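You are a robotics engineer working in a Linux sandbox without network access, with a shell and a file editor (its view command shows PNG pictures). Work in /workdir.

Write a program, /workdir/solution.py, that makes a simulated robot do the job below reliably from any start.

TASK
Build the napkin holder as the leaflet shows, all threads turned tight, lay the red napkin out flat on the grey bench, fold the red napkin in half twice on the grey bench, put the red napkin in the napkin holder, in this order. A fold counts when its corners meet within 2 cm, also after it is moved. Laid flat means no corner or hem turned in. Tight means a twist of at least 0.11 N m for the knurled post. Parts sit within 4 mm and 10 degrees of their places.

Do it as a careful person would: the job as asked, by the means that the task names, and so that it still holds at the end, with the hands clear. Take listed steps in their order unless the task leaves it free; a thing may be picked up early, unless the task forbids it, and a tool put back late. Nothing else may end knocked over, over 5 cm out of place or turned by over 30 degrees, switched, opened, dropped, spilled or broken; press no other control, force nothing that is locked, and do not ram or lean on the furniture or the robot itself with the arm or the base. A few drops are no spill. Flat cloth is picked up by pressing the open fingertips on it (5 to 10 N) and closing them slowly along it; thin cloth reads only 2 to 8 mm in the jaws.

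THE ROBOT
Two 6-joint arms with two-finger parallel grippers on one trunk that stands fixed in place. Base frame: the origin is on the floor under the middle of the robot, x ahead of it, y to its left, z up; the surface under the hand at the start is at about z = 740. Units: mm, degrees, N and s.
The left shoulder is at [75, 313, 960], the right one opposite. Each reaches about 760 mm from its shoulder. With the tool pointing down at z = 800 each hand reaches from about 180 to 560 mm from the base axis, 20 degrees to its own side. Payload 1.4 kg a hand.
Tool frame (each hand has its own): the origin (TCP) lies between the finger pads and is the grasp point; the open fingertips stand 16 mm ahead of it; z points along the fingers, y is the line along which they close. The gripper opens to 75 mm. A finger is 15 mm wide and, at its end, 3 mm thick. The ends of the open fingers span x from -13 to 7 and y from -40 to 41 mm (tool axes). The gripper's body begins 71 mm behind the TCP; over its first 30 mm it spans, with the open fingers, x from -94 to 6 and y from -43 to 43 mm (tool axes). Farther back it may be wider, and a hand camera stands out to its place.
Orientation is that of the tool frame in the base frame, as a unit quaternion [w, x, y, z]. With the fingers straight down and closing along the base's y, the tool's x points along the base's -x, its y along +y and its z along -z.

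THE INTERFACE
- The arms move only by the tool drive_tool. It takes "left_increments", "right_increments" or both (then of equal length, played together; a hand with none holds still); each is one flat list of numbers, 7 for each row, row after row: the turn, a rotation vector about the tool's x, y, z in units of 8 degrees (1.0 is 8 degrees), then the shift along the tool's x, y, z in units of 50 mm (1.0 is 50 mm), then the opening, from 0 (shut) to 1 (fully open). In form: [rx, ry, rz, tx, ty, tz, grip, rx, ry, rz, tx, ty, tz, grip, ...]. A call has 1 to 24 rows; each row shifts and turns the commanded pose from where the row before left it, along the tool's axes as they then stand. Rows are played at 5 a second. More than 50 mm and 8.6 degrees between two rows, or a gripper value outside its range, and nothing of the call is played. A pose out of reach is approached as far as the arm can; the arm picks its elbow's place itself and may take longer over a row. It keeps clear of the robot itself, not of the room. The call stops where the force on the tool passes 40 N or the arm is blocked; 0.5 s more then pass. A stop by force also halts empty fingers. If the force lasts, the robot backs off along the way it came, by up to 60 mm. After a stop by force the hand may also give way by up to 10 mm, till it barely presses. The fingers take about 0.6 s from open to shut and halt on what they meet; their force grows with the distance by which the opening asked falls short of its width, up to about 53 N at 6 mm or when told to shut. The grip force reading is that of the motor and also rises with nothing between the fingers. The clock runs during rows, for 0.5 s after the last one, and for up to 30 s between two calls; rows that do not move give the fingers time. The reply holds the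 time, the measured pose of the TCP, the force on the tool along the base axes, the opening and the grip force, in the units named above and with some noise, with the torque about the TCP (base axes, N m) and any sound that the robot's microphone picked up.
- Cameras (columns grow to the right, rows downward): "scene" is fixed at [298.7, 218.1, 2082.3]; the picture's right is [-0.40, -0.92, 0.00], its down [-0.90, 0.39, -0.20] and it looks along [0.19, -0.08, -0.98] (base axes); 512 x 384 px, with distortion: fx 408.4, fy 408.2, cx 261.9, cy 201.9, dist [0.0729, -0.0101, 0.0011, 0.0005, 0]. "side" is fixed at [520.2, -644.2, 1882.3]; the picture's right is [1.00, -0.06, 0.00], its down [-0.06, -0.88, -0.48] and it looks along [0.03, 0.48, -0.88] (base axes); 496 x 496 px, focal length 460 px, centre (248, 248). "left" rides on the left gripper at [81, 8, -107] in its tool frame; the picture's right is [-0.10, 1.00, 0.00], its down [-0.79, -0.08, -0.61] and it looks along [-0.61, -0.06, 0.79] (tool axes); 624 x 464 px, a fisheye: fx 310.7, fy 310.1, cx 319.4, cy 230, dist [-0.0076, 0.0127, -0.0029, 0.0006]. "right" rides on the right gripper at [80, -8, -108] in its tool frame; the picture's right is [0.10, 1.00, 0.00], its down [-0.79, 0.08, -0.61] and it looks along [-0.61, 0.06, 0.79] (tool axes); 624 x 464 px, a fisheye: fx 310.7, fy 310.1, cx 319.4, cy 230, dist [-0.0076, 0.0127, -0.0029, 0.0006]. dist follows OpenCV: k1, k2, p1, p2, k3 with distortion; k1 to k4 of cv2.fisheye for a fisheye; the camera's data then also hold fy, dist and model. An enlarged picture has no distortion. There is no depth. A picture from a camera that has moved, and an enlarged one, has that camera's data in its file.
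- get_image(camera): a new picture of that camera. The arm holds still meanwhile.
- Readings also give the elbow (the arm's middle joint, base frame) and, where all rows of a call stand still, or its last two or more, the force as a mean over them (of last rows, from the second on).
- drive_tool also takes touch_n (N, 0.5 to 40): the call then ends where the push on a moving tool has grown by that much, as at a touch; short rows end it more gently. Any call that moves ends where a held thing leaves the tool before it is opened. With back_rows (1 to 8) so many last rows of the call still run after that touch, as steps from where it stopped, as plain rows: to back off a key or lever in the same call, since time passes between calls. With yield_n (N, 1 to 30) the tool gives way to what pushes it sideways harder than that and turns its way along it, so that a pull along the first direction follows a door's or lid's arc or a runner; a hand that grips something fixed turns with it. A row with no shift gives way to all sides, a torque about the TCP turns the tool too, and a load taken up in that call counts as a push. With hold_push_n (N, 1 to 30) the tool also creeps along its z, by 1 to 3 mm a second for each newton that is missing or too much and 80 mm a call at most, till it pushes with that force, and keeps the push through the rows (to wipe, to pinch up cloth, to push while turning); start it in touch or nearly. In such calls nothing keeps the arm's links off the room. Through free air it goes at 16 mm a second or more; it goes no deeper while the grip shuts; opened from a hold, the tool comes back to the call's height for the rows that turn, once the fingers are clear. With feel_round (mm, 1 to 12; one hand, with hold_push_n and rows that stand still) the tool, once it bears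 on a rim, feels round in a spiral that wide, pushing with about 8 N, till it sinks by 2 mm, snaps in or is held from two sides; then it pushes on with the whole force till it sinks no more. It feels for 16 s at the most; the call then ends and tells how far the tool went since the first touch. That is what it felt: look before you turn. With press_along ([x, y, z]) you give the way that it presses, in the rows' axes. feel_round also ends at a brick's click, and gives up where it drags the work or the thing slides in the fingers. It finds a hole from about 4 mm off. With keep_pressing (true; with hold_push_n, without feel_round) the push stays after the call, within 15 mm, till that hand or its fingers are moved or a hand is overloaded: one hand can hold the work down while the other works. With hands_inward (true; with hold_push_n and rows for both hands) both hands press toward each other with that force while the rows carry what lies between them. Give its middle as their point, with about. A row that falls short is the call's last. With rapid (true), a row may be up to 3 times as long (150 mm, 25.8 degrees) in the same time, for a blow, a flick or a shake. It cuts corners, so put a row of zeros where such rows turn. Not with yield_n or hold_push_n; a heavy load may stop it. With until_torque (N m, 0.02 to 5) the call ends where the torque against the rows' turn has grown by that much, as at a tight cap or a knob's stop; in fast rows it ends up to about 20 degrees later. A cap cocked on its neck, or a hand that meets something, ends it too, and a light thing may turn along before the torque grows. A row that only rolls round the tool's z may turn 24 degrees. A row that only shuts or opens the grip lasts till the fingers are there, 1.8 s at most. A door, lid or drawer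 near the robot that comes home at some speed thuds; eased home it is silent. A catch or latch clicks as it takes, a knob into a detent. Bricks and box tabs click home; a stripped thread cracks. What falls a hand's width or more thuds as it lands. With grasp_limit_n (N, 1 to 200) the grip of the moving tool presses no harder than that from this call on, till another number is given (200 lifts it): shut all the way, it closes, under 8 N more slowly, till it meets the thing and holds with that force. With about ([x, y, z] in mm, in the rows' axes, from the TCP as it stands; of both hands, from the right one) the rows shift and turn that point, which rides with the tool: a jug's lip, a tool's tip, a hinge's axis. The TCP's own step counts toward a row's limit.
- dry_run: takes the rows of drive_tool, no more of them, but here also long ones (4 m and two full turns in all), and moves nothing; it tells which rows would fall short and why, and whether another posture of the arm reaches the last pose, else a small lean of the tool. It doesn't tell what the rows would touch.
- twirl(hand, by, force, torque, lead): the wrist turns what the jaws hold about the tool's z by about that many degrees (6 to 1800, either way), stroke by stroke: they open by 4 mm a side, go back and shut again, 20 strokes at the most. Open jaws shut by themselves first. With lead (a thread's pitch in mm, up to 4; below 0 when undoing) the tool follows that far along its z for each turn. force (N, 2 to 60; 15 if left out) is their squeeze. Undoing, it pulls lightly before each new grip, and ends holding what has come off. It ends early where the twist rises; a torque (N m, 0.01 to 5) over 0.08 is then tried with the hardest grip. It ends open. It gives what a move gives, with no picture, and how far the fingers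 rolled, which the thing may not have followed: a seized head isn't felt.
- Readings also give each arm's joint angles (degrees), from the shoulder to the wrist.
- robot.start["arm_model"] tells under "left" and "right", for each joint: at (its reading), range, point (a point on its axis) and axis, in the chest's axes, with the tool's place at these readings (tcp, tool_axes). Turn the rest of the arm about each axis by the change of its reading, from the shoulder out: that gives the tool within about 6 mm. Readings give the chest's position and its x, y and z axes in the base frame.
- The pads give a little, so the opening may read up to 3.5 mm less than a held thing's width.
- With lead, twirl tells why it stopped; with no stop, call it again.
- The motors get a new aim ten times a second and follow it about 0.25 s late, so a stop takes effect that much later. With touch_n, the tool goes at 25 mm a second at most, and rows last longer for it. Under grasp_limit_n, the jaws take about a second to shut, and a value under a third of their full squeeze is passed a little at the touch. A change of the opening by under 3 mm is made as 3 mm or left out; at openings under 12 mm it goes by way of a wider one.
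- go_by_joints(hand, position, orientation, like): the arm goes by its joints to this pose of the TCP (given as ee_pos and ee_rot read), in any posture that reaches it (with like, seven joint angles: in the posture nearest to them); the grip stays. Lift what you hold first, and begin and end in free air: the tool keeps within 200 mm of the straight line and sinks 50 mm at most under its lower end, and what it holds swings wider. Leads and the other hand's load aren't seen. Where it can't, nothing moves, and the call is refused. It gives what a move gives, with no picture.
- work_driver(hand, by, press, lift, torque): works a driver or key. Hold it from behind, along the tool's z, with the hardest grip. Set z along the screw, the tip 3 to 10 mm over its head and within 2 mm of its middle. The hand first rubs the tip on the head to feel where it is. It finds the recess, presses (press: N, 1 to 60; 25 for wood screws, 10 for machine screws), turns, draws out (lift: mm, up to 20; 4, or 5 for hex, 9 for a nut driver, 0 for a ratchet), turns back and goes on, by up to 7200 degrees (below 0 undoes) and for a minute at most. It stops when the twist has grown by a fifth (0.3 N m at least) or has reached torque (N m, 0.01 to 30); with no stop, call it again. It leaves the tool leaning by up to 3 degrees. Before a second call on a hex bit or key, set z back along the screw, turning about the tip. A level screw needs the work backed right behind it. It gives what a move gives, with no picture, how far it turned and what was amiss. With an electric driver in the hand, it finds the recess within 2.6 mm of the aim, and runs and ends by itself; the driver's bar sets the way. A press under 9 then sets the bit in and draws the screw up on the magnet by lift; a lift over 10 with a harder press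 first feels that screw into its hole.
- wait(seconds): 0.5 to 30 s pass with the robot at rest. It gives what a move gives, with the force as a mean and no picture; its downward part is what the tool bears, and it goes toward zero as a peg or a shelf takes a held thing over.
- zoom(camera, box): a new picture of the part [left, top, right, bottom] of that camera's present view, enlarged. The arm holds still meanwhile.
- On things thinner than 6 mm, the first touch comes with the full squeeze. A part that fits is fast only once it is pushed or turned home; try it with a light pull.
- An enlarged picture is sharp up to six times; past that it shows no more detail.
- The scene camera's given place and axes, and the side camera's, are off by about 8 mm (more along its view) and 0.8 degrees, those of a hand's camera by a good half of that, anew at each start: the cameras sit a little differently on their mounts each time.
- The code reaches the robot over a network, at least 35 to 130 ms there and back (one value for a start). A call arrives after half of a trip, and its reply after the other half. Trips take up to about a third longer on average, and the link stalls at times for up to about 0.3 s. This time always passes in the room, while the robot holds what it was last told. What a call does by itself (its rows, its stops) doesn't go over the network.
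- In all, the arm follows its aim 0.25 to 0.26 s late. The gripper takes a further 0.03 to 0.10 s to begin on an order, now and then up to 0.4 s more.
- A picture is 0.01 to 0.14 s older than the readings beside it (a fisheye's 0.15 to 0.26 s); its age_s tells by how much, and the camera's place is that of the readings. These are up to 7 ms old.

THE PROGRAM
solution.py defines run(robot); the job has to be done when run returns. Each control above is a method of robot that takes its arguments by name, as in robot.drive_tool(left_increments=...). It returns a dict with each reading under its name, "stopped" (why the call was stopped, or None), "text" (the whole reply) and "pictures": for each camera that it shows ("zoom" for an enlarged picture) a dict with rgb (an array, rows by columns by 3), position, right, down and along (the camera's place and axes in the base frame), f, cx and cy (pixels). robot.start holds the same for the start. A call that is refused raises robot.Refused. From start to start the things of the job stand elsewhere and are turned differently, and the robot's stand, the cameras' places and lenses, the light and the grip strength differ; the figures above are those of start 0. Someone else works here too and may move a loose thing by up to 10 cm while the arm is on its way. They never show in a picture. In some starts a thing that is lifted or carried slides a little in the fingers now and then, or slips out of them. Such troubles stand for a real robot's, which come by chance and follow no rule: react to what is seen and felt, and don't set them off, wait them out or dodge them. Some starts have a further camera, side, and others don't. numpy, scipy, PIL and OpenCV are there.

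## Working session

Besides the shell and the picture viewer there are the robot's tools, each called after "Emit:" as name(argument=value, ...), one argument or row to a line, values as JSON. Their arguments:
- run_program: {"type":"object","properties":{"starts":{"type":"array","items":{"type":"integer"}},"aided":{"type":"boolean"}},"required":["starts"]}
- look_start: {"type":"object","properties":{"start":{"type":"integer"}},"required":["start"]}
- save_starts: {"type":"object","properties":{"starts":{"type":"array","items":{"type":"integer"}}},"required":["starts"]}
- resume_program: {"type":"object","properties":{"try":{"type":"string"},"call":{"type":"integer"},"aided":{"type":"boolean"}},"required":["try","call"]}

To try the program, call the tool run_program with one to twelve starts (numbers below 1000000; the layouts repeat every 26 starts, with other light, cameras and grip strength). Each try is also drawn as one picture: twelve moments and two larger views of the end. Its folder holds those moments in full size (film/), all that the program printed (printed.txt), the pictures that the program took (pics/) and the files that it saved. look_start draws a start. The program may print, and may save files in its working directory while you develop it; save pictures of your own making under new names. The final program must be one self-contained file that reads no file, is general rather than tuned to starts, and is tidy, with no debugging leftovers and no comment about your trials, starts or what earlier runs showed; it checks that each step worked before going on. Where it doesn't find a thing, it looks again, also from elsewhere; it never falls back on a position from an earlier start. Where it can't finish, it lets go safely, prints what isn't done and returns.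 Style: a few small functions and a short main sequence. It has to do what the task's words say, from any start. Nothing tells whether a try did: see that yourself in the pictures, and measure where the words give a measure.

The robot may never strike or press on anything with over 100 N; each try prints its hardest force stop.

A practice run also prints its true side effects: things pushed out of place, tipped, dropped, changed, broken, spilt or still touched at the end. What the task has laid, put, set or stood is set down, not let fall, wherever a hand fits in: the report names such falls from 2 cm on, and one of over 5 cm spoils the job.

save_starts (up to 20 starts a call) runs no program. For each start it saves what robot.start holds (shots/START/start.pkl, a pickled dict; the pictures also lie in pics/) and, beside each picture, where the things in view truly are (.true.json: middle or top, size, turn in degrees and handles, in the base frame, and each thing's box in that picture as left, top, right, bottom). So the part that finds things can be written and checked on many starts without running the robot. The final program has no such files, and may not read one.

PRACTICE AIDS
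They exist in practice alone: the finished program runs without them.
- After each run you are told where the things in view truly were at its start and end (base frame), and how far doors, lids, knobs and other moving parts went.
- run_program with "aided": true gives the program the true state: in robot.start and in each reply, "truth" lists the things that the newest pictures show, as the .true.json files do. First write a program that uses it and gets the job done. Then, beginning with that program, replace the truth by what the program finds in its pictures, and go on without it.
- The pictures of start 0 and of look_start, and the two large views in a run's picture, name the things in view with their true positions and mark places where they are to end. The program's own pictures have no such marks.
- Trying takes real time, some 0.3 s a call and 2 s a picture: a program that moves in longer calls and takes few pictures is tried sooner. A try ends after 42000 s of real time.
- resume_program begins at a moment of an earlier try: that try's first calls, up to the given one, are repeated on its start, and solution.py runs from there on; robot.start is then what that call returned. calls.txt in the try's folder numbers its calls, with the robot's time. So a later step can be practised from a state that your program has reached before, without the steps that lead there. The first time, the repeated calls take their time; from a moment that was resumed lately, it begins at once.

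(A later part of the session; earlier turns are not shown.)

Emit:
resume_program(
  try="021_start2",
  call=163,
  aided=true,
)

```text
start 2: the program ran to its end; ended at 401 s after 94 calls; force stops 0; side effects: none; picture: runs/026_start2/film.png
truly, at the start (base frame, mm): napkin holder middle [501.0, -301.0, 752.0], turned -152.0 degrees; name plate middle [334.0, 392.0, 769.0], turned -69.0 degrees; wire rail middle [491.0, 491.0, 778.0], turned -69.0 degrees; knurled post middle [388.0, 492.0, 757.0], turned -115.0 degrees; wire rail middle [517.0, 426.0, 778.0], turned -69.0 degrees; knurled post middle [673.0, 387.0, 751.0], turned 4.0 degrees; red napkin middle [492.0, 147.0, 760.0], its own corners [[519.0, 202.0, 741.0], [597.0, 111.0, 741.0], [521.0, 47.0, 741.0], [347.0, 227.0, 741.0]], 24% lying open; grey bench top [648.0, 80.0, 740.0], turned -90.0 degrees; napkin holder top [501.0, -301.0, 752.0], turned -152.0 degrees; rail board middle [453.0, 439.0, 755.0], turned -69.0 degrees
truly, at the end (base frame, mm): napkin holder middle [501.0, -301.0, 752.0], turned -152.0 degrees; name plate middle [334.0, 392.0, 769.0], turned -69.0 degrees; wire rail middle [491.0, 491.0, 778.0], turned -69.0 degrees; knurled post middle [388.0, 492.0, 757.0], turned -115.0 degrees; wire rail middle [517.0, 426.0, 778.0], turned -69.0 degrees; knurled post middle [673.0, 387.0, 751.0], turned 4.0 degrees; red napkin middle [442.0, 105.0, 742.0], its own corners [[271.0, 294.0, 741.0], [268.0, -71.0, 741.0], [617.0, -83.0, 741.0], [554.0, 225.0, 741.0]], 90% lying open; grey bench top [648.0, 80.0, 740.0], turned -90.0 degrees; napkin holder top [501.0, -301.0, 752.0], turned -152.0 degrees; rail board middle [453.0, 439.0, 755.0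], turned -69.0 degrees
left [310. 297.] o 36 p 12 rock 0 w 1.3
left [391. 292.] o 36 p 12 rock 3 w 0.0
left [340. 225.] o 36 p 12 rock 0 w 1.8
left [409. 190.] o 36 p 12 rock 3 w 1.6
left [296. 160.] o 36 p 12 rock 0 w 1.6
right [400. -43.] o 36 p 12 rock 0 w 1.3
right [521. -43.] o 36 p 12 rock 3 w 1.8
right [296.  71.] o 36 p 12 rock 3 w 0.0
right [370.  30.] o 36 p 12 rock 0 w 1.8
right [380. 107.] o 36 p 12 rock 3 w 0.0
s3 0.9 [[264.0, 304.0, 741.0], [261.0, -61.0, 741.0], [610.0, -73.0, 741.0], [547.0, 235.0, 741.0]]
```

```bash
cd /workdir; grep -A1 "^left\|^right" runs/026_start2/log.txt | grep -v "^--\|^left\|^right"; grep -A1 "array" runs/026_start2/log.txt | tr -d '\n ' | sed 's/--/\n/g'
```

```text
[-0.5 -1.3 14.6] [ 0.5 -0.8 -0.4  0.1 -0.1  0.4] [ 1.  -4.6 -0.2  0.9  0.   0.2]
[-2.1  0.3 13.7] [ 0.1  1.4  1.9  2.7  0.1 -0.3] [ 0.9 -1.8  2.8 -0.2  0.5  0.1]
[ 1.1 -1.2 11.8] [-0.2 -0.8  0.7  0.4 -0.1  0.3] [ 0.7 -3.7  1.   0.8  0.2  0.1]
[-1.4  0.2 13.6] [ 1.7 -1.4  3.   3.1  0.8  0. ] [ 3.9 -4.9  2.8  0.6  1.1  0.2]
[-1.8  0.9 15.2] [ 0.4  0.5 -0.2 -0.4 -0.1  0.2] [ 1.4 -0.7 -0.3 -0.4  0.3  0.5]
[ 0.2  0.3 14.3] [ 0.1  1.4  2.  -0.9 -0.4 -0.1] [ 1.3  2.6  1.8 -0.9  0.2 -0.2]
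[ 2.2  3.8 16.1] [-1.8  6.4  2.8  1.4 -0.   0.4] [ 0.2 -3.2  1.2  0.6 -0.  -0.2]
[-0.9 -3.3 15.5] [ 0.3  1.4 -2.5  2.5  1.  -0.2] [ 1.6  3.4 -0.7 -1.2  0.7  0.1]
[ 1.2  0.5 14.3] [ 1.  -0.   0.8  0.4  0.  -0.1] [ 2.2  0.4  1.  -0.1  0.5  0.2]
[ 2.2  1.2 17.3] [-0.4  1.1 -1.9  3.  -0.7 -0.1] [ 0.3  2.2 -1.1 -0.2  0.1 -0.3]
(array([[275.7,302.5,745.],[269.7,-43.5,745.],
(array([[285.7,312.5,741.],[269.7,-43.5,745.],
(array([[284.7,313.5,741.],[266.7,-41.5,745.],
(array([[288.7,321.5,742.],[267.7,-36.5,745.],
(array([[267.7,311.5,741.],[258.7,-32.5,744.],
(array([[266.7,311.5,741.],[265.7,-50.5,741.],
(array([[268.7,305.5,741.],[272.7,-59.5,741.],
(array([[267.7,304.5,741.],[262.7,-51.5,741.],
(array([[265.7,298.5,741.],[261.7,-56.5,741.],
(array([[263.7,303.5,741.],[260.7,-61.5,741.],
```

```bash
cd /workdir
grep checkpoint runs/026_start2/log.txt; sed -i "s/'021_start2', 163/'026_start2', 257/" tests/flat4.py; python3 build.py tests/common.py tests/flat4.py
cat > dev/m.sh <<'EOF'
#!/bin/bash
# m.sh RUN cols size names... : montage with equal tile height; name@ = plan view of cloth
python3 - "$@" <<'PY'
import sys,os; sys.path.insert(0,'/workdir/dev')
from vc import *
run,cols,size=sys.argv[1],int(sys.argv[2]),int(sys.argv[3]); ims=[];lab=[]
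for n in sys.argv[4:]:
    if '_start' in n: run=n; continue
    if not os.path.exists(f'/workdir/runs/{run}/{n.rstrip("@")}.png'): continue
    if n.endswith('@'):
        c=cl(run,n[:-1]); im=drawcloth(c,c.tc,1,30); n+=' %.2f'%c.open
    else: im=np.array(Image.open(f'/workdir/runs/{run}/{n}.png').convert('RGB'))
    k=size/max(im.shape[:2]); ims.append(cv2.resize(im,None,fx=k,fy=k,interpolation=cv2.INTER_AREA)); lab.append(run.split('start')[1]+' '+n)
mont(ims or [np.zeros((9,9,3),np.uint8)],'/workdir/a.png',cols,1,lab or [''])
PY
EOF
chmod +x dev/m.sh
```

```text
[checkpoint s3: call 257]
```

Emit:
resume_program(
  try="026_start2",
  call=257,
  aided=true,
)

```text
start 2: the program ran to its end; ended at 448 s after 38 calls; force stops 0; side effects: none; picture: runs/027_start2/film.png
truly, at the start (base frame, mm): napkin holder middle [501.0, -301.0, 752.0], turned -152.0 degrees; name plate middle [334.0, 392.0, 769.0], turned -69.0 degrees; wire rail middle [491.0, 491.0, 778.0], turned -69.0 degrees; knurled post middle [388.0, 492.0, 757.0], turned -115.0 degrees; wire rail middle [517.0, 426.0, 778.0], turned -69.0 degrees; knurled post middle [673.0, 387.0, 751.0], turned 4.0 degrees; red napkin middle [492.0, 147.0, 760.0], its own corners [[519.0, 202.0, 741.0], [597.0, 111.0, 741.0], [521.0, 47.0, 741.0], [347.0, 227.0, 741.0]], 24% lying open; grey bench top [648.0, 80.0, 740.0], turned -90.0 degrees; napkin holder top [501.0, -301.0, 752.0], turned -152.0 degrees; rail board middle [453.0, 439.0, 755.0], turned -69.0 degrees
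truly, at the end (base frame, mm): napkin holder middle [501.0, -301.0, 752.0], turned -152.0 degrees; name plate middle [334.0, 392.0, 769.0], turned -69.0 degrees; wire rail middle [491.0, 491.0, 778.0], turned -69.0 degrees; knurled post middle [388.0, 492.0, 757.0], turned -115.0 degrees; wire rail middle [517.0, 426.0, 778.0], turned -69.0 degrees; knurled post middle [673.0, 387.0, 751.0], turned 4.0 degrees; red napkin middle [457.0, 101.0, 742.0], its own corners [[327.0, 286.0, 741.0], [288.0, -70.0, 741.0], [637.0, -83.0, 741.0], [581.0, 237.0, 741.0]], 91% lying open; grey bench top [648.0, 80.0, 740.0], turned -90.0 degrees; napkin holder top [501.0, -301.0, 752.0], turned -152.0 degrees; rail board middle [453.0, 439.0, 755.0], turned -69.0 degrees
 0.9 [[264, 304, 741], [261, -61, 741], [610, -73, 741], [547, 235, 741]]
left [289. 293.] o 36 p 12 rock 0.0 w 1.8
right [286. -52.] o 36 p 12 rock 0.0 w 1.8
{<<run_path>.Hand object at 0x7f755f14d550>: np.float64(-90.0), <<run_path>.Hand object at 0x7f755f7b2710>: np.float64(90.0)}
None
367.31581786254645
None
 0.18 [[712, 294, 1079], [713, -68, 1070], [739, -77, 773], [720, 284, 773]]
None
s3 0.91 [[320.0, 296.0, 741.0], [281.0, -60.0, 741.0], [630.0, -73.0, 741.0], [574.0, 247.0, 741.0]]
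```

```bash
cd /workdir; grep stretch runs/027_start2/log.txt; dev/m.sh 027_start2 3 380 Plc Prc side l0 r0 s3@
```

```text
      stretch [362.  365.2] -2.799999950570727 3.4000000378957744 1.8 1.8
      stretch [371.  367.3] -2.2999999752853633 2.8000000428387017 1.8 1.8
```

View /workdir/a.png

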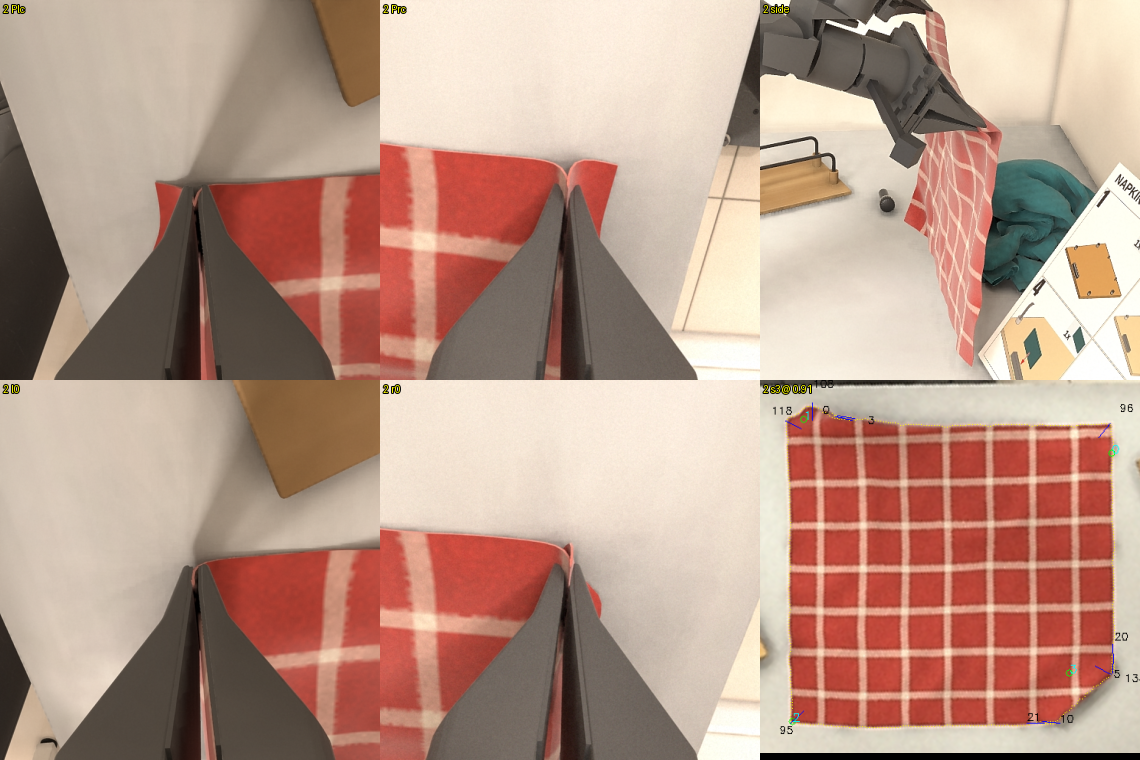

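```bash
cd /workdir
grep checkpoint runs/027_start2/log.txt
cat > tests/fling1.py <<'EOF'
@guard
def run(robot):
    room, _ = restore(robot, '027_start2', CK); rig = room.rig
    R, L = rig.right, rig.left
    front, yc = lane(room); span = 355; H = 330
    def both(x, z): return {h: leaned(h, down((front + x, yc + h.side * span / 2, BENCH_Z + z), -90 * h.side, -0.12 * z), 8) for h in rig.hands}
    def go(*keys, step=30): return sweep(rig, {h: [both(*k)[h] for k in keys] for h in rig.hands}, step)
    def fling(name, keys, tail):
        go((keys[0][0] + 60, 200), keys[0], step=40); rig.update(robot.wait(seconds=1.5)); corners(room, 'hang')
        t0 = rig.reply['time']; r = rig.drive({h: [(both(*k)[h], 0) for k in keys[1:]] for h in rig.hands}, rapid=True)
        corners(room, f'{name} {r} {rig.reply["time"] - t0:.1f}'); go(*tail); corners(room, f'   {L.width} {R.width}'); see(room, name)
    fling('f1', [(20, 360), (140, 360), (270, 360), (210, 240), (130, 130), (70, 80)], [(40, 60)])
    fling('f2', [(330, 345), (210, 290), (110, 190), (60, 90)], [(40, 60)])
    fling('f3', [(10, 350), (150, 370), (290, 370), (180, 290), (110, 170), (70, 70)], [(40, 60)])
    fling('f4', [(20, 350), (160, 350), (160, 210), (110, 90)], [(40, 60)])
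    checkpoint(room, 'down')
    go((30, 45), (42, 25), (52, 18), step=12); snapshot(L, 'l0'); snapshot(R, 'r0')
    rig.drive({h: [(moved(h.aim, -w / 2 * X), w) for w in (13, 26, 40, 55)] for h in rig.hands})
    sweep(rig, {h: [moved(h.aim, 60 * Z)] for h in rig.hands})
    report(room, 's3')
EOF
sed -i "s/, CK)/, $(grep -o 'up: call [0-9]*' runs/027_start2/log.txt | grep -o '[0-9]*'))/" tests/fling1.py; grep restore tests/fling1.py; python3 build.py tests/common.py tests/fling1.py
```

```text
[checkpoint up: call 278]
[checkpoint down: call 284]
[checkpoint s3: call 295]
    room, _ = restore(robot, '027_start2', 278); rig = room.rig
```

Emit:
resume_program(
  try="027_start2",
  call=278,
  aided=true,
)

```text
start 2: the program ran to its end; ended at 470 s after 48 calls; force stops 0; side effects: none; picture: runs/028_start2/film.png
truly, at the start (base frame, mm): napkin holder middle [501.0, -301.0, 752.0], turned -152.0 degrees; name plate middle [334.0, 392.0, 769.0], turned -69.0 degrees; wire rail middle [491.0, 491.0, 778.0], turned -69.0 degrees; knurled post middle [388.0, 492.0, 757.0], turned -115.0 degrees; wire rail middle [517.0, 426.0, 778.0], turned -69.0 degrees; knurled post middle [673.0, 387.0, 751.0], turned 4.0 degrees; red napkin middle [492.0, 147.0, 760.0], its own corners [[519.0, 202.0, 741.0], [597.0, 111.0, 741.0], [521.0, 47.0, 741.0], [347.0, 227.0, 741.0]], 24% lying open; grey bench top [648.0, 80.0, 740.0], turned -90.0 degrees; napkin holder top [501.0, -301.0, 752.0], turned -152.0 degrees; rail board middle [453.0, 439.0, 755.0], turned -69.0 degrees
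truly, at the end (base frame, mm): napkin holder middle [501.0, -301.0, 752.0], turned -152.0 degrees; name plate middle [334.0, 392.0, 769.0], turned -69.0 degrees; wire rail middle [491.0, 491.0, 778.0], turned -69.0 degrees; knurled post middle [388.0, 492.0, 757.0], turned -115.0 degrees; wire rail middle [517.0, 426.0, 778.0], turned -69.0 degrees; knurled post middle [673.0, 387.0, 751.0], turned 4.0 degrees; red napkin middle [329.0, 112.0, 743.0], its own corners [[246.0, 289.0, 742.0], [250.0, -78.0, 741.0], [234.0, -59.0, 740.0], [254.0, 310.0, 743.0]], 50% lying open; grey bench top [648.0, 80.0, 740.0], turned -90.0 degrees; napkin holder top [501.0, -301.0, 752.0], turned -152.0 degrees; rail board middle [453.0, 439.0, 755.0], turned -69.0 degrees
hang 0.12 [[280, 299, 1066], [280, -73, 1059], [286, -68, 753], [262, 291, 760]]
f1 None 1.8 0.53 [[334, 301, 788], [326, -75, 785], [401, -59, 741], [430, 310, 741]]
   1.8 1.8 0.59 [[298, 302, 765], [294, -75, 763], [398, -59, 741], [428, 309, 741]]
hang 0.11 [[591, 297, 1058], [596, -74, 1050], [603, -68, 745], [578, 294, 749]]
f2 None 1.4 0.78 [[317, 300, 795], [312, -74, 789], [599, -68, 741], [556, 297, 741]]
   1.8 1.8 0.82 [[303, 301, 768], [293, -73, 763], [599, -68, 741], [556, 297, 741]]
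hang 0.12 [[273, 300, 1055], [269, -70, 1052], [286, -69, 745], [259, 299, 748]]
f3 None 1.9 0.62 [[325, 299, 776], [321, -76, 773], [475, -65, 741], [497, 302, 741]]
   1.8 1.8 0.68 [[293, 302, 764], [292, -76, 762], [474, -65, 741], [497, 302, 741]]
hang 0.14 [[283, 297, 1055], [281, -69, 1049], [297, -69, 742], [258, 295, 750]]
f4 None 1.3 0.48 [[368, 296, 799], [359, -78, 788], [275, -55, 741], [282, 319, 745]]
   1.8 1.8 0.45 [[298, 299, 768], [291, -79, 760], [266, -54, 741], [282, 319, 745]]
s3 0.5 [[239.0, 299.0, 742.0], [243.0, -68.0, 741.0], [227.0, -49.0, 740.0], [247.0, 320.0, 743.0]]
```

```bash
cd /workdir; tail -3 runs/028_start2/log.txt; dev/m.sh 028_start2 4 340 f1@ f2@ f3@ f4@ l0 r0 s3@
```

```text
s3 0.5 [[239.0, 299.0, 742.0], [243.0, -68.0, 741.0], [227.0, -49.0, 740.0], [247.0, 320.0, 743.0]]
[checkpoint s3: call 326]
s3: sim 470 real 166 call 326
```

View /workdir/a.png

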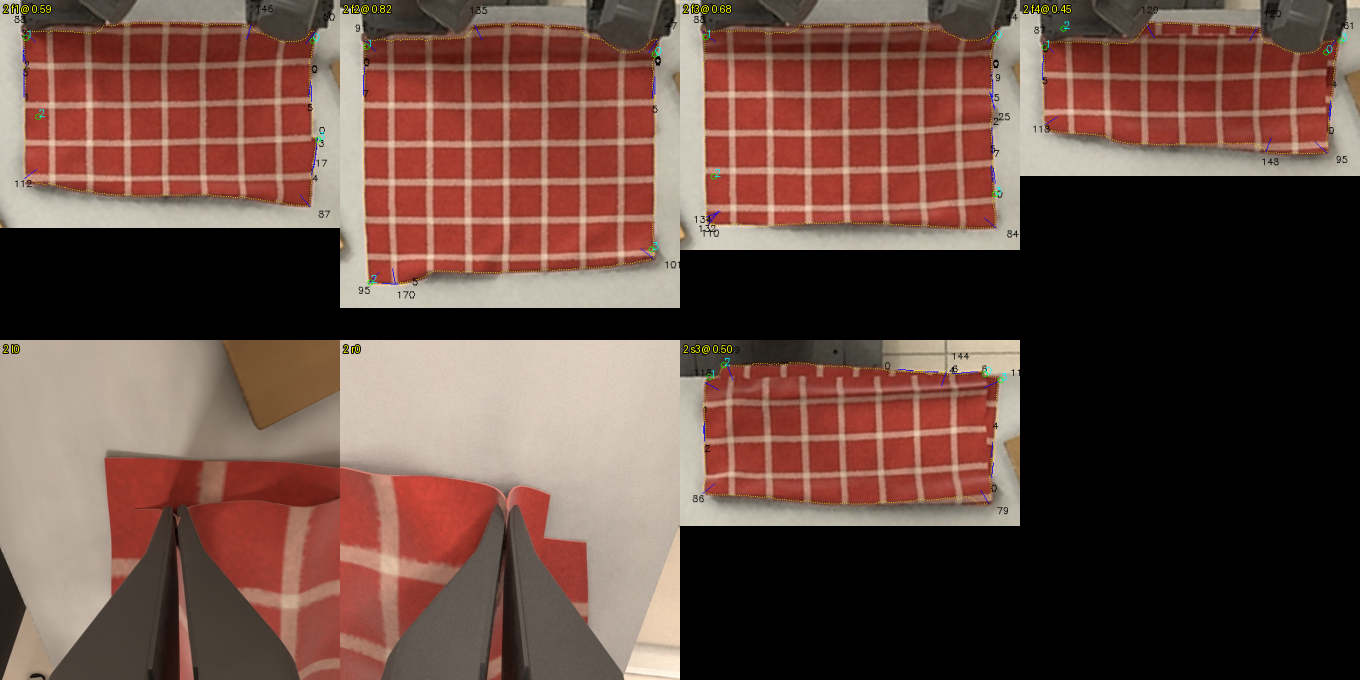

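```bash
cd /workdir
python3 - <<'EOF'
s=open('/workdir/tests/fling1.py').read()
a=s.index("    fling('f1'"); b=s.index("    checkpoint(room, 'down')")
s=s[:a]+'''    fling('f1', [(450, 345), (320, 335), (190, 265), (95, 140), (60, 70)], [(40, 60)])
    fling('f2', [(450, 345), (400, 345), (280, 310), (170, 220), (90, 120), (60, 70)], [(40, 60)])
    fling('f3', [(450, 345), (380, 335), (310, 305), (240, 262), (175, 200), (115, 135), (60, 70)], [(40, 60)])
    fling('f4', [(400, 345), (260, 310), (150, 210), (80, 100)], [(40, 60)])
'''+s[b:]
s=s.replace("go((keys[0][0] + 60, 200), keys[0], step=40)","go((200, 260), (keys[0][0] - 60, 390), (keys[0][0], 370), step=45); rig.update(robot.wait(seconds=1.0)); go(keys[0], step=15)").replace("seconds=1.5","seconds=0.5")
open('/workdir/tests/fling1.py','w').write(s)
EOF
python3 build.py tests/common.py tests/fling1.py
```

```text
(no output)
```

Emit:
resume_program(
  try="027_start2",
  call=278,
  aided=true,
)

```text
start 2: the program ran to its end; ended at 431 s after 6 calls; force stops 0; side effects: napkin is still touched; picture: runs/029_start2/film.png
truly, at the start (base frame, mm): napkin holder middle [501.0, -301.0, 752.0], turned -152.0 degrees; name plate middle [334.0, 392.0, 769.0], turned -69.0 degrees; wire rail middle [491.0, 491.0, 778.0], turned -69.0 degrees; knurled post middle [388.0, 492.0, 757.0], turned -115.0 degrees; wire rail middle [517.0, 426.0, 778.0], turned -69.0 degrees; knurled post middle [673.0, 387.0, 751.0], turned 4.0 degrees; red napkin middle [492.0, 147.0, 760.0], its own corners [[519.0, 202.0, 741.0], [597.0, 111.0, 741.0], [521.0, 47.0, 741.0], [347.0, 227.0, 741.0]], 24% lying open; grey bench top [648.0, 80.0, 740.0], turned -90.0 degrees; napkin holder top [501.0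, -301.0, 752.0], turned -152.0 degrees; rail board middle [453.0, 439.0, 755.0], turned -69.0 degrees
truly, at the end (base frame, mm): napkin holder middle [501.0, -301.0, 752.0], turned -152.0 degrees; name plate middle [334.0, 392.0, 769.0], turned -69.0 degrees; wire rail middle [491.0, 491.0, 778.0], turned -69.0 degrees; knurled post middle [388.0, 492.0, 757.0], turned -115.0 degrees; wire rail middle [517.0, 426.0, 778.0], turned -69.0 degrees; knurled post middle [673.0, 387.0, 751.0], turned 4.0 degrees; red napkin middle [723.0, 101.0, 937.0], its own corners [[723.0, 282.0, 1073.0], [724.0, -80.0, 1059.0], [738.0, -81.0, 760.0], [702.0, 278.0, 768.0]], 14% lying open; grey bench top [648.0, 80.0, 740.0], turned -90.0 degrees; napkin holder top [501.0, -301.0, 752.0], turned -152.0 degrees; leaflet middle [884.0, -216.0, 873.0], turned -79.0 degrees; teal t-shirt middle [882.0, 250.0, 781.0], its own corners (two of the hem, then the upper outer ends) [[838.0, 114.0, 742.0], [863.0, 250.0, 741.0], [959.0, 164.0, 743.0], [803.0, 180.0, 741.0]], the middle of its top edge [891.0, 389.0, 749.0], 13% lying open
hang 0.14 [[716, 292, 1073], [717, -70, 1059], [732, -71, 760], [697, 289, 768]]
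EXC Refused('row 1 steps farther than a row can; nothing moved') ['drive:583', 'call:1146', 'call:68', '_answer:54']
```

```bash
cd /workdir; tail -2 runs/029_start2/log.txt; dev/m.sh 029_start2 5 300 f1@ f2@ f3@ f4@ s3@
```

```text
EXC Refused('row 1 steps farther than a row can; nothing moved') ['drive:583', 'call:1146', 'call:68', '_answer:54']
```

View /workdir/a.png

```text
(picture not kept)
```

```bash
cd /workdir; cat >> tests/common.py <<'EOF'
def lean_path(hand, tools, most, slack=5.0):
    leans = np.arange(0, 111, 2.5)
    def leant(tool, p): return pose(at(tool), turn(np.cross((at(tool) - shoulder(hand.side)) * [1, 1, 0], Z), p) @ tool)
    need = []
    for tool in tools:
        room = hand.slack(np.array([leant(tool, p) for p in leans])); need.append(leans[np.argmax(room >= min(slack, room.max()))])
    i = np.arange(len(need)); need = (np.array(need) - most * np.abs(i[:, None] - i)).max(1)
    return [leant(t, p) for t, p in zip(tools, need)]
EOF
python3 - <<'EOF'
s=open('/workdir/tests/fling1.py').read()
s=s.replace("r = rig.drive({h: [(both(*k)[h], 0) for k in keys[1:]] for h in rig.hands}, rapid=True)","r = rig.drive({h: [(p, 0) for p in lean_path(h, [down((front + x, yc + h.side * span / 2, BENCH_Z + z), -90 * h.side, -0.12 * z) for x, z in keys], 14, 8)[1:]] for h in rig.hands}, rapid=True)")
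s=s.replace("(190, 265), (95, 140)","(195, 265), (105, 150)").replace("(400, 345), (260, 310), (150, 210), (80, 100)","(400, 345), (265, 310), (160, 210), (85, 100)")
open('/workdir/tests/fling1.py','w').write(s)
EOF
python3 build.py tests/common.py tests/fling1.py
```

```text
(no output)
```

Emit:
resume_program(
  try="027_start2",
  call=278,
  aided=true,
)

```text
start 2: the program ran to its end; ended at 480 s after 56 calls; force stops 0; side effects: none; picture: runs/030_start2/film.png
truly, at the start (base frame, mm): napkin holder middle [501.0, -301.0, 752.0], turned -152.0 degrees; name plate middle [334.0, 392.0, 769.0], turned -69.0 degrees; wire rail middle [491.0, 491.0, 778.0], turned -69.0 degrees; knurled post middle [388.0, 492.0, 757.0], turned -115.0 degrees; wire rail middle [517.0, 426.0, 778.0], turned -69.0 degrees; knurled post middle [673.0, 387.0, 751.0], turned 4.0 degrees; red napkin middle [492.0, 147.0, 760.0], its own corners [[519.0, 202.0, 741.0], [597.0, 111.0, 741.0], [521.0, 47.0, 741.0], [347.0, 227.0, 741.0]], 24% lying open; grey bench top [648.0, 80.0, 740.0], turned -90.0 degrees; napkin holder top [501.0, -301.0, 752.0], turned -152.0 degrees; rail board middle [453.0, 439.0, 755.0], turned -69.0 degrees
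truly, at the end (base frame, mm): napkin holder middle [501.0, -301.0, 752.0], turned -152.0 degrees; name plate middle [334.0, 392.0, 769.0], turned -69.0 degrees; wire rail middle [491.0, 491.0, 778.0], turned -69.0 degrees; knurled post middle [388.0, 492.0, 757.0], turned -115.0 degrees; wire rail middle [517.0, 426.0, 778.0], turned -69.0 degrees; knurled post middle [673.0, 387.0, 751.0], turned 4.0 degrees; red napkin middle [436.0, 103.0, 741.0], its own corners [[254.0, 293.0, 741.0], [249.0, -80.0, 741.0], [615.0, -84.0, 741.0], [619.0, 285.0, 742.0]], 99% lying open; grey bench top [648.0, 80.0, 740.0], turned -90.0 degrees; napkin holder top [501.0, -301.0, 752.0], turned -152.0 degrees; rail board middle [453.0, 439.0, 755.0], turned -69.0 degrees
hang 0.14 [[716, 292, 1073], [717, -70, 1059], [732, -71, 759], [698, 288, 767]]
f1 None 1.6 0.82 [[317, 304, 774], [315, -72, 769], [615, -63, 741], [609, 303, 742]]
   1.8 1.8 0.87 [[296, 303, 763], [292, -75, 757], [614, -65, 741], [607, 303, 742]]
hang 0.14 [[717, 291, 1073], [718, -68, 1061], [732, -73, 762], [710, 292, 765]]
f2 None 1.8 0.84 [[318, 298, 775], [314, -73, 772], [618, -65, 741], [609, 302, 742]]
   1.8 1.8 0.88 [[300, 300, 764], [294, -75, 760], [613, -69, 741], [608, 301, 742]]
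hang 0.15 [[716, 292, 1070], [718, -69, 1058], [736, -71, 758], [709, 293, 762]]
f3 None 2.0 0.85 [[321, 301, 780], [316, -75, 774], [628, -67, 741], [622, 303, 742]]
   1.8 1.8 0.87 [[295, 302, 766], [294, -76, 762], [608, -73, 741], [610, 297, 742]]
hang 0.15 [[662, 292, 1064], [665, -68, 1053], [678, -72, 751], [657, 294, 756]]
f4 None 1.4 0.78 [[336, 302, 798], [337, -73, 808], [612, -75, 741], [616, 294, 742]]
   1.8 1.8 0.87 [[297, 303, 764], [295, -74, 765], [610, -74, 741], [616, 294, 742]]
s3 0.99 [[247.0, 303.0, 741.0], [242.0, -70.0, 741.0], [608.0, -74.0, 741.0], [612.0, 295.0, 742.0]]
```

```bash
cd /workdir; tail -2 runs/030_start2/log.txt; dev/m.sh 030_start2 5 300 f1@ f2@ f3@ f4@ s3@
```

```text
[checkpoint s3: call 334]
s3: sim 479 real 193 call 334
```

View /workdir/a.png

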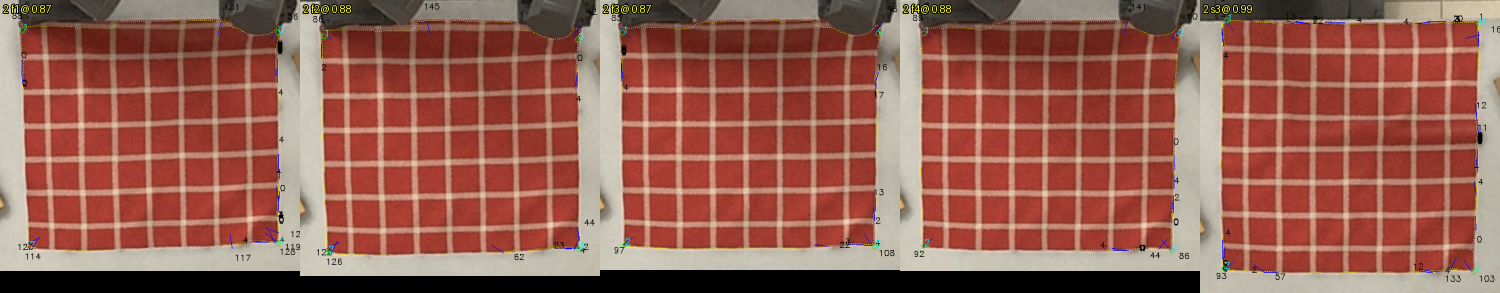

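```bash
cd /workdir
cat > tests/fold1.py <<'EOF'
def gaps(tc): return [round(float(norm(tc[a] - tc[b]))) for a, b in itertools.combinations(range(4), 2)]
@guard
def run(robot):
    room, _ = restore(robot, '030_start2', 334); rig = room.rig
    R, L = rig.right, rig.left
    front, yc = lane(room); tc = corners(room)[:, :2]
    e = unit(tc[0] - tc[1]); n = np.array([e[1], -e[0]])
    tools = {L: hem_tool(L, (tc[0] + tc[3]) / 2 - 14 * e, n), R: hem_tool(R, (tc[1] + tc[2]) / 2 + 14 * e, n)}
    if not all(pinches(room, tools, 40, 12, 'P')): return
    yaws = {h: 90 * np.sign(yaw_of(t)) for h, t in tools.items()}; span = 342
    def path(h, keys, most=14): return lean_path(h, [down((front + x, yc + h.side * span / 2, BENCH_Z + z), yaws[h], p) for x, z, p in keys], most, 8)
    def go(*keys, step=30): return sweep(rig, {h: path(h, keys, 50) for h in rig.hands}, step)
    go((190, 130, -5), (250, 205, -20)); rig.update(robot.wait(seconds=1)); tc = corners(room); sidez(room, 'side', np.r_[tc, [at(L.pose), at(R.pose)]]); checkpoint(room, 'up1')
    go((250, 185, -20))
    rig.drive({h: [(p, 0) for p in path(h, [(250, 185, -20), (160, 165, -20), (90, 100, -25), (60, 50, -30)])[1:]] for h in rig.hands}, rapid=True)
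    go((45, 24, -30)); corners(room)
    rig.drive({h: [(h.aim, 14), (h.aim @ shift(z=-15), 20), (h.aim @ shift(z=-40), 20)] for h in rig.hands})
    sweep(rig, {h: [moved(h.aim, 50 * Z)] for h in rig.hands})
    tc = report(room, 'fold1'); say(gaps(tc)); tc = tc[:, :2]
    e = unit(tc[0] + tc[3] - tc[1] - tc[2]); n = np.array([e[1], -e[0]]); mid = tc.mean(0) - 92 * n
    tool = hem_tool(R, mid, e)
    if not all(pinches(room, {R: tool}, 50, 12, 'Q')): return
    yaw = yaw_of(tool)
    def path2(keys, most=14): return lean_path(R, [pose((mid[0], mid[1] + y, BENCH_Z + z), turn(X, p) @ turn(Z, yaw) @ DOWN) for y, z, p in keys], most, 8)
    sweep(rig, {R: path2([(0, 120, 0), (50, 205, 20)], 50)}); rig.update(robot.wait(seconds=1)); tc = corners(room); sidez(room, 'side2', np.r_[tc, [at(R.pose)]]); checkpoint(room, 'up2')
    keep(L.picture(), 'lv')
    sweep(rig, {R: path2([(50, 185, 20)])})
    R.follow(path2([(50, 185, 20), (-40, 165, 20), (-110, 100, 25), (-140, 50, 30)])[1:], rapid=True)
    sweep(rig, {R: path2([(-155, 26, 30)])}); corners(room)
    rig.drive({R: [(R.aim, 14), (R.aim @ shift(z=-15), 22), (R.aim @ shift(z=-45), 22)]}); R.nudge(50 * Z)
    tc = report(room, 'fold2'); say(gaps(tc))
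EOF
python3 build.py tests/common.py tests/fold1.py
```

```text
(no output)
```

Emit:
resume_program(
  try="030_start2",
  call=334,
  aided=true,
)

```text
start 2: the program ran to its end; ended at 548 s after 61 calls; force stops 0; side effects: none; picture: runs/031_start2/film.png
truly, at the start (base frame, mm): napkin holder middle [501.0, -301.0, 752.0], turned -152.0 degrees; name plate middle [334.0, 392.0, 769.0], turned -69.0 degrees; wire rail middle [491.0, 491.0, 778.0], turned -69.0 degrees; knurled post middle [388.0, 492.0, 757.0], turned -115.0 degrees; wire rail middle [517.0, 426.0, 778.0], turned -69.0 degrees; knurled post middle [673.0, 387.0, 751.0], turned 4.0 degrees; red napkin middle [492.0, 147.0, 760.0], its own corners [[519.0, 202.0, 741.0], [597.0, 111.0, 741.0], [521.0, 47.0, 741.0], [347.0, 227.0, 741.0]], 24% lying open; grey bench top [648.0, 80.0, 740.0], turned -90.0 degrees; napkin holder top [501.0, -301.0, 752.0], turned -152.0 degrees; rail board middle [453.0, 439.0, 755.0], turned -69.0 degrees
truly, at the end (base frame, mm): napkin holder middle [501.0, -301.0, 752.0], turned -152.0 degrees; name plate middle [334.0, 392.0, 769.0], turned -69.0 degrees; wire rail middle [491.0, 491.0, 778.0], turned -69.0 degrees; knurled post middle [388.0, 492.0, 757.0], turned -115.0 degrees; wire rail middle [517.0, 426.0, 778.0], turned -69.0 degrees; knurled post middle [673.0, 387.0, 751.0], turned 4.0 degrees; red napkin middle [380.0, 38.0, 746.0], its own corners [[443.0, 148.0, 742.0], [451.0, 113.0, 741.0], [473.0, 100.0, 741.0], [426.0, 144.0, 748.0]], 26% lying open; grey bench top [648.0, 80.0, 740.0], turned -90.0 degrees; napkin holder top [501.0, -301.0, 752.0], turned -152.0 degrees; rail board middle [453.0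, 439.0, 755.0], turned -69.0 degrees
 0.99 [[247, 303, 741], [242, -70, 741], [608, -74, 741], [612, 295, 742]]
left [429. 285.] o 40 p 12 rock 0.0 w 1.6
right [425. -58.] o 40 p 12 rock 0.0 w 1.8
 0.12 [[502, 303, 753], [502, -72, 746], [519, -73, 751], [506, 296, 758]]
 0.49 [[468, 307, 741], [472, -68, 741], [473, -69, 742], [470, 300, 743]]
fold1 0.49 [[469.0, 307.0, 741.0], [471.0, -67.0, 741.0], [472.0, -69.0, 742.0], [471.0, 300.0, 743.0]]
[374, 376, 8, 2, 367, 369]
right [376. 117.] o 50 p 12 rock 0.0 w 2.1
 0.09 [[446, 229, 741], [461, 187, 741], [473, 166, 741], [428, 223, 741]]
 0.25 [[436, 158, 742], [444, 123, 741], [466, 110, 741], [419, 154, 749]]
fold2 0.26 [[436.0, 158.0, 742.0], [444.0, 123.0, 741.0], [466.0, 110.0, 741.0], [419.0, 154.0, 748.0]]
[36, 57, 18, 26, 40, 65]
```

```bash
cd /workdir; grep "checkp\|EXC" runs/031_start2/log.txt; dev/m.sh 031_start2 3 400 Plc side fold1@ Qrc side2 fold2@
```

```text
[checkpoint up1: call 356]
[checkpoint fold1: call 367]
[checkpoint up2: call 383]
[checkpoint fold2: call 395]
```

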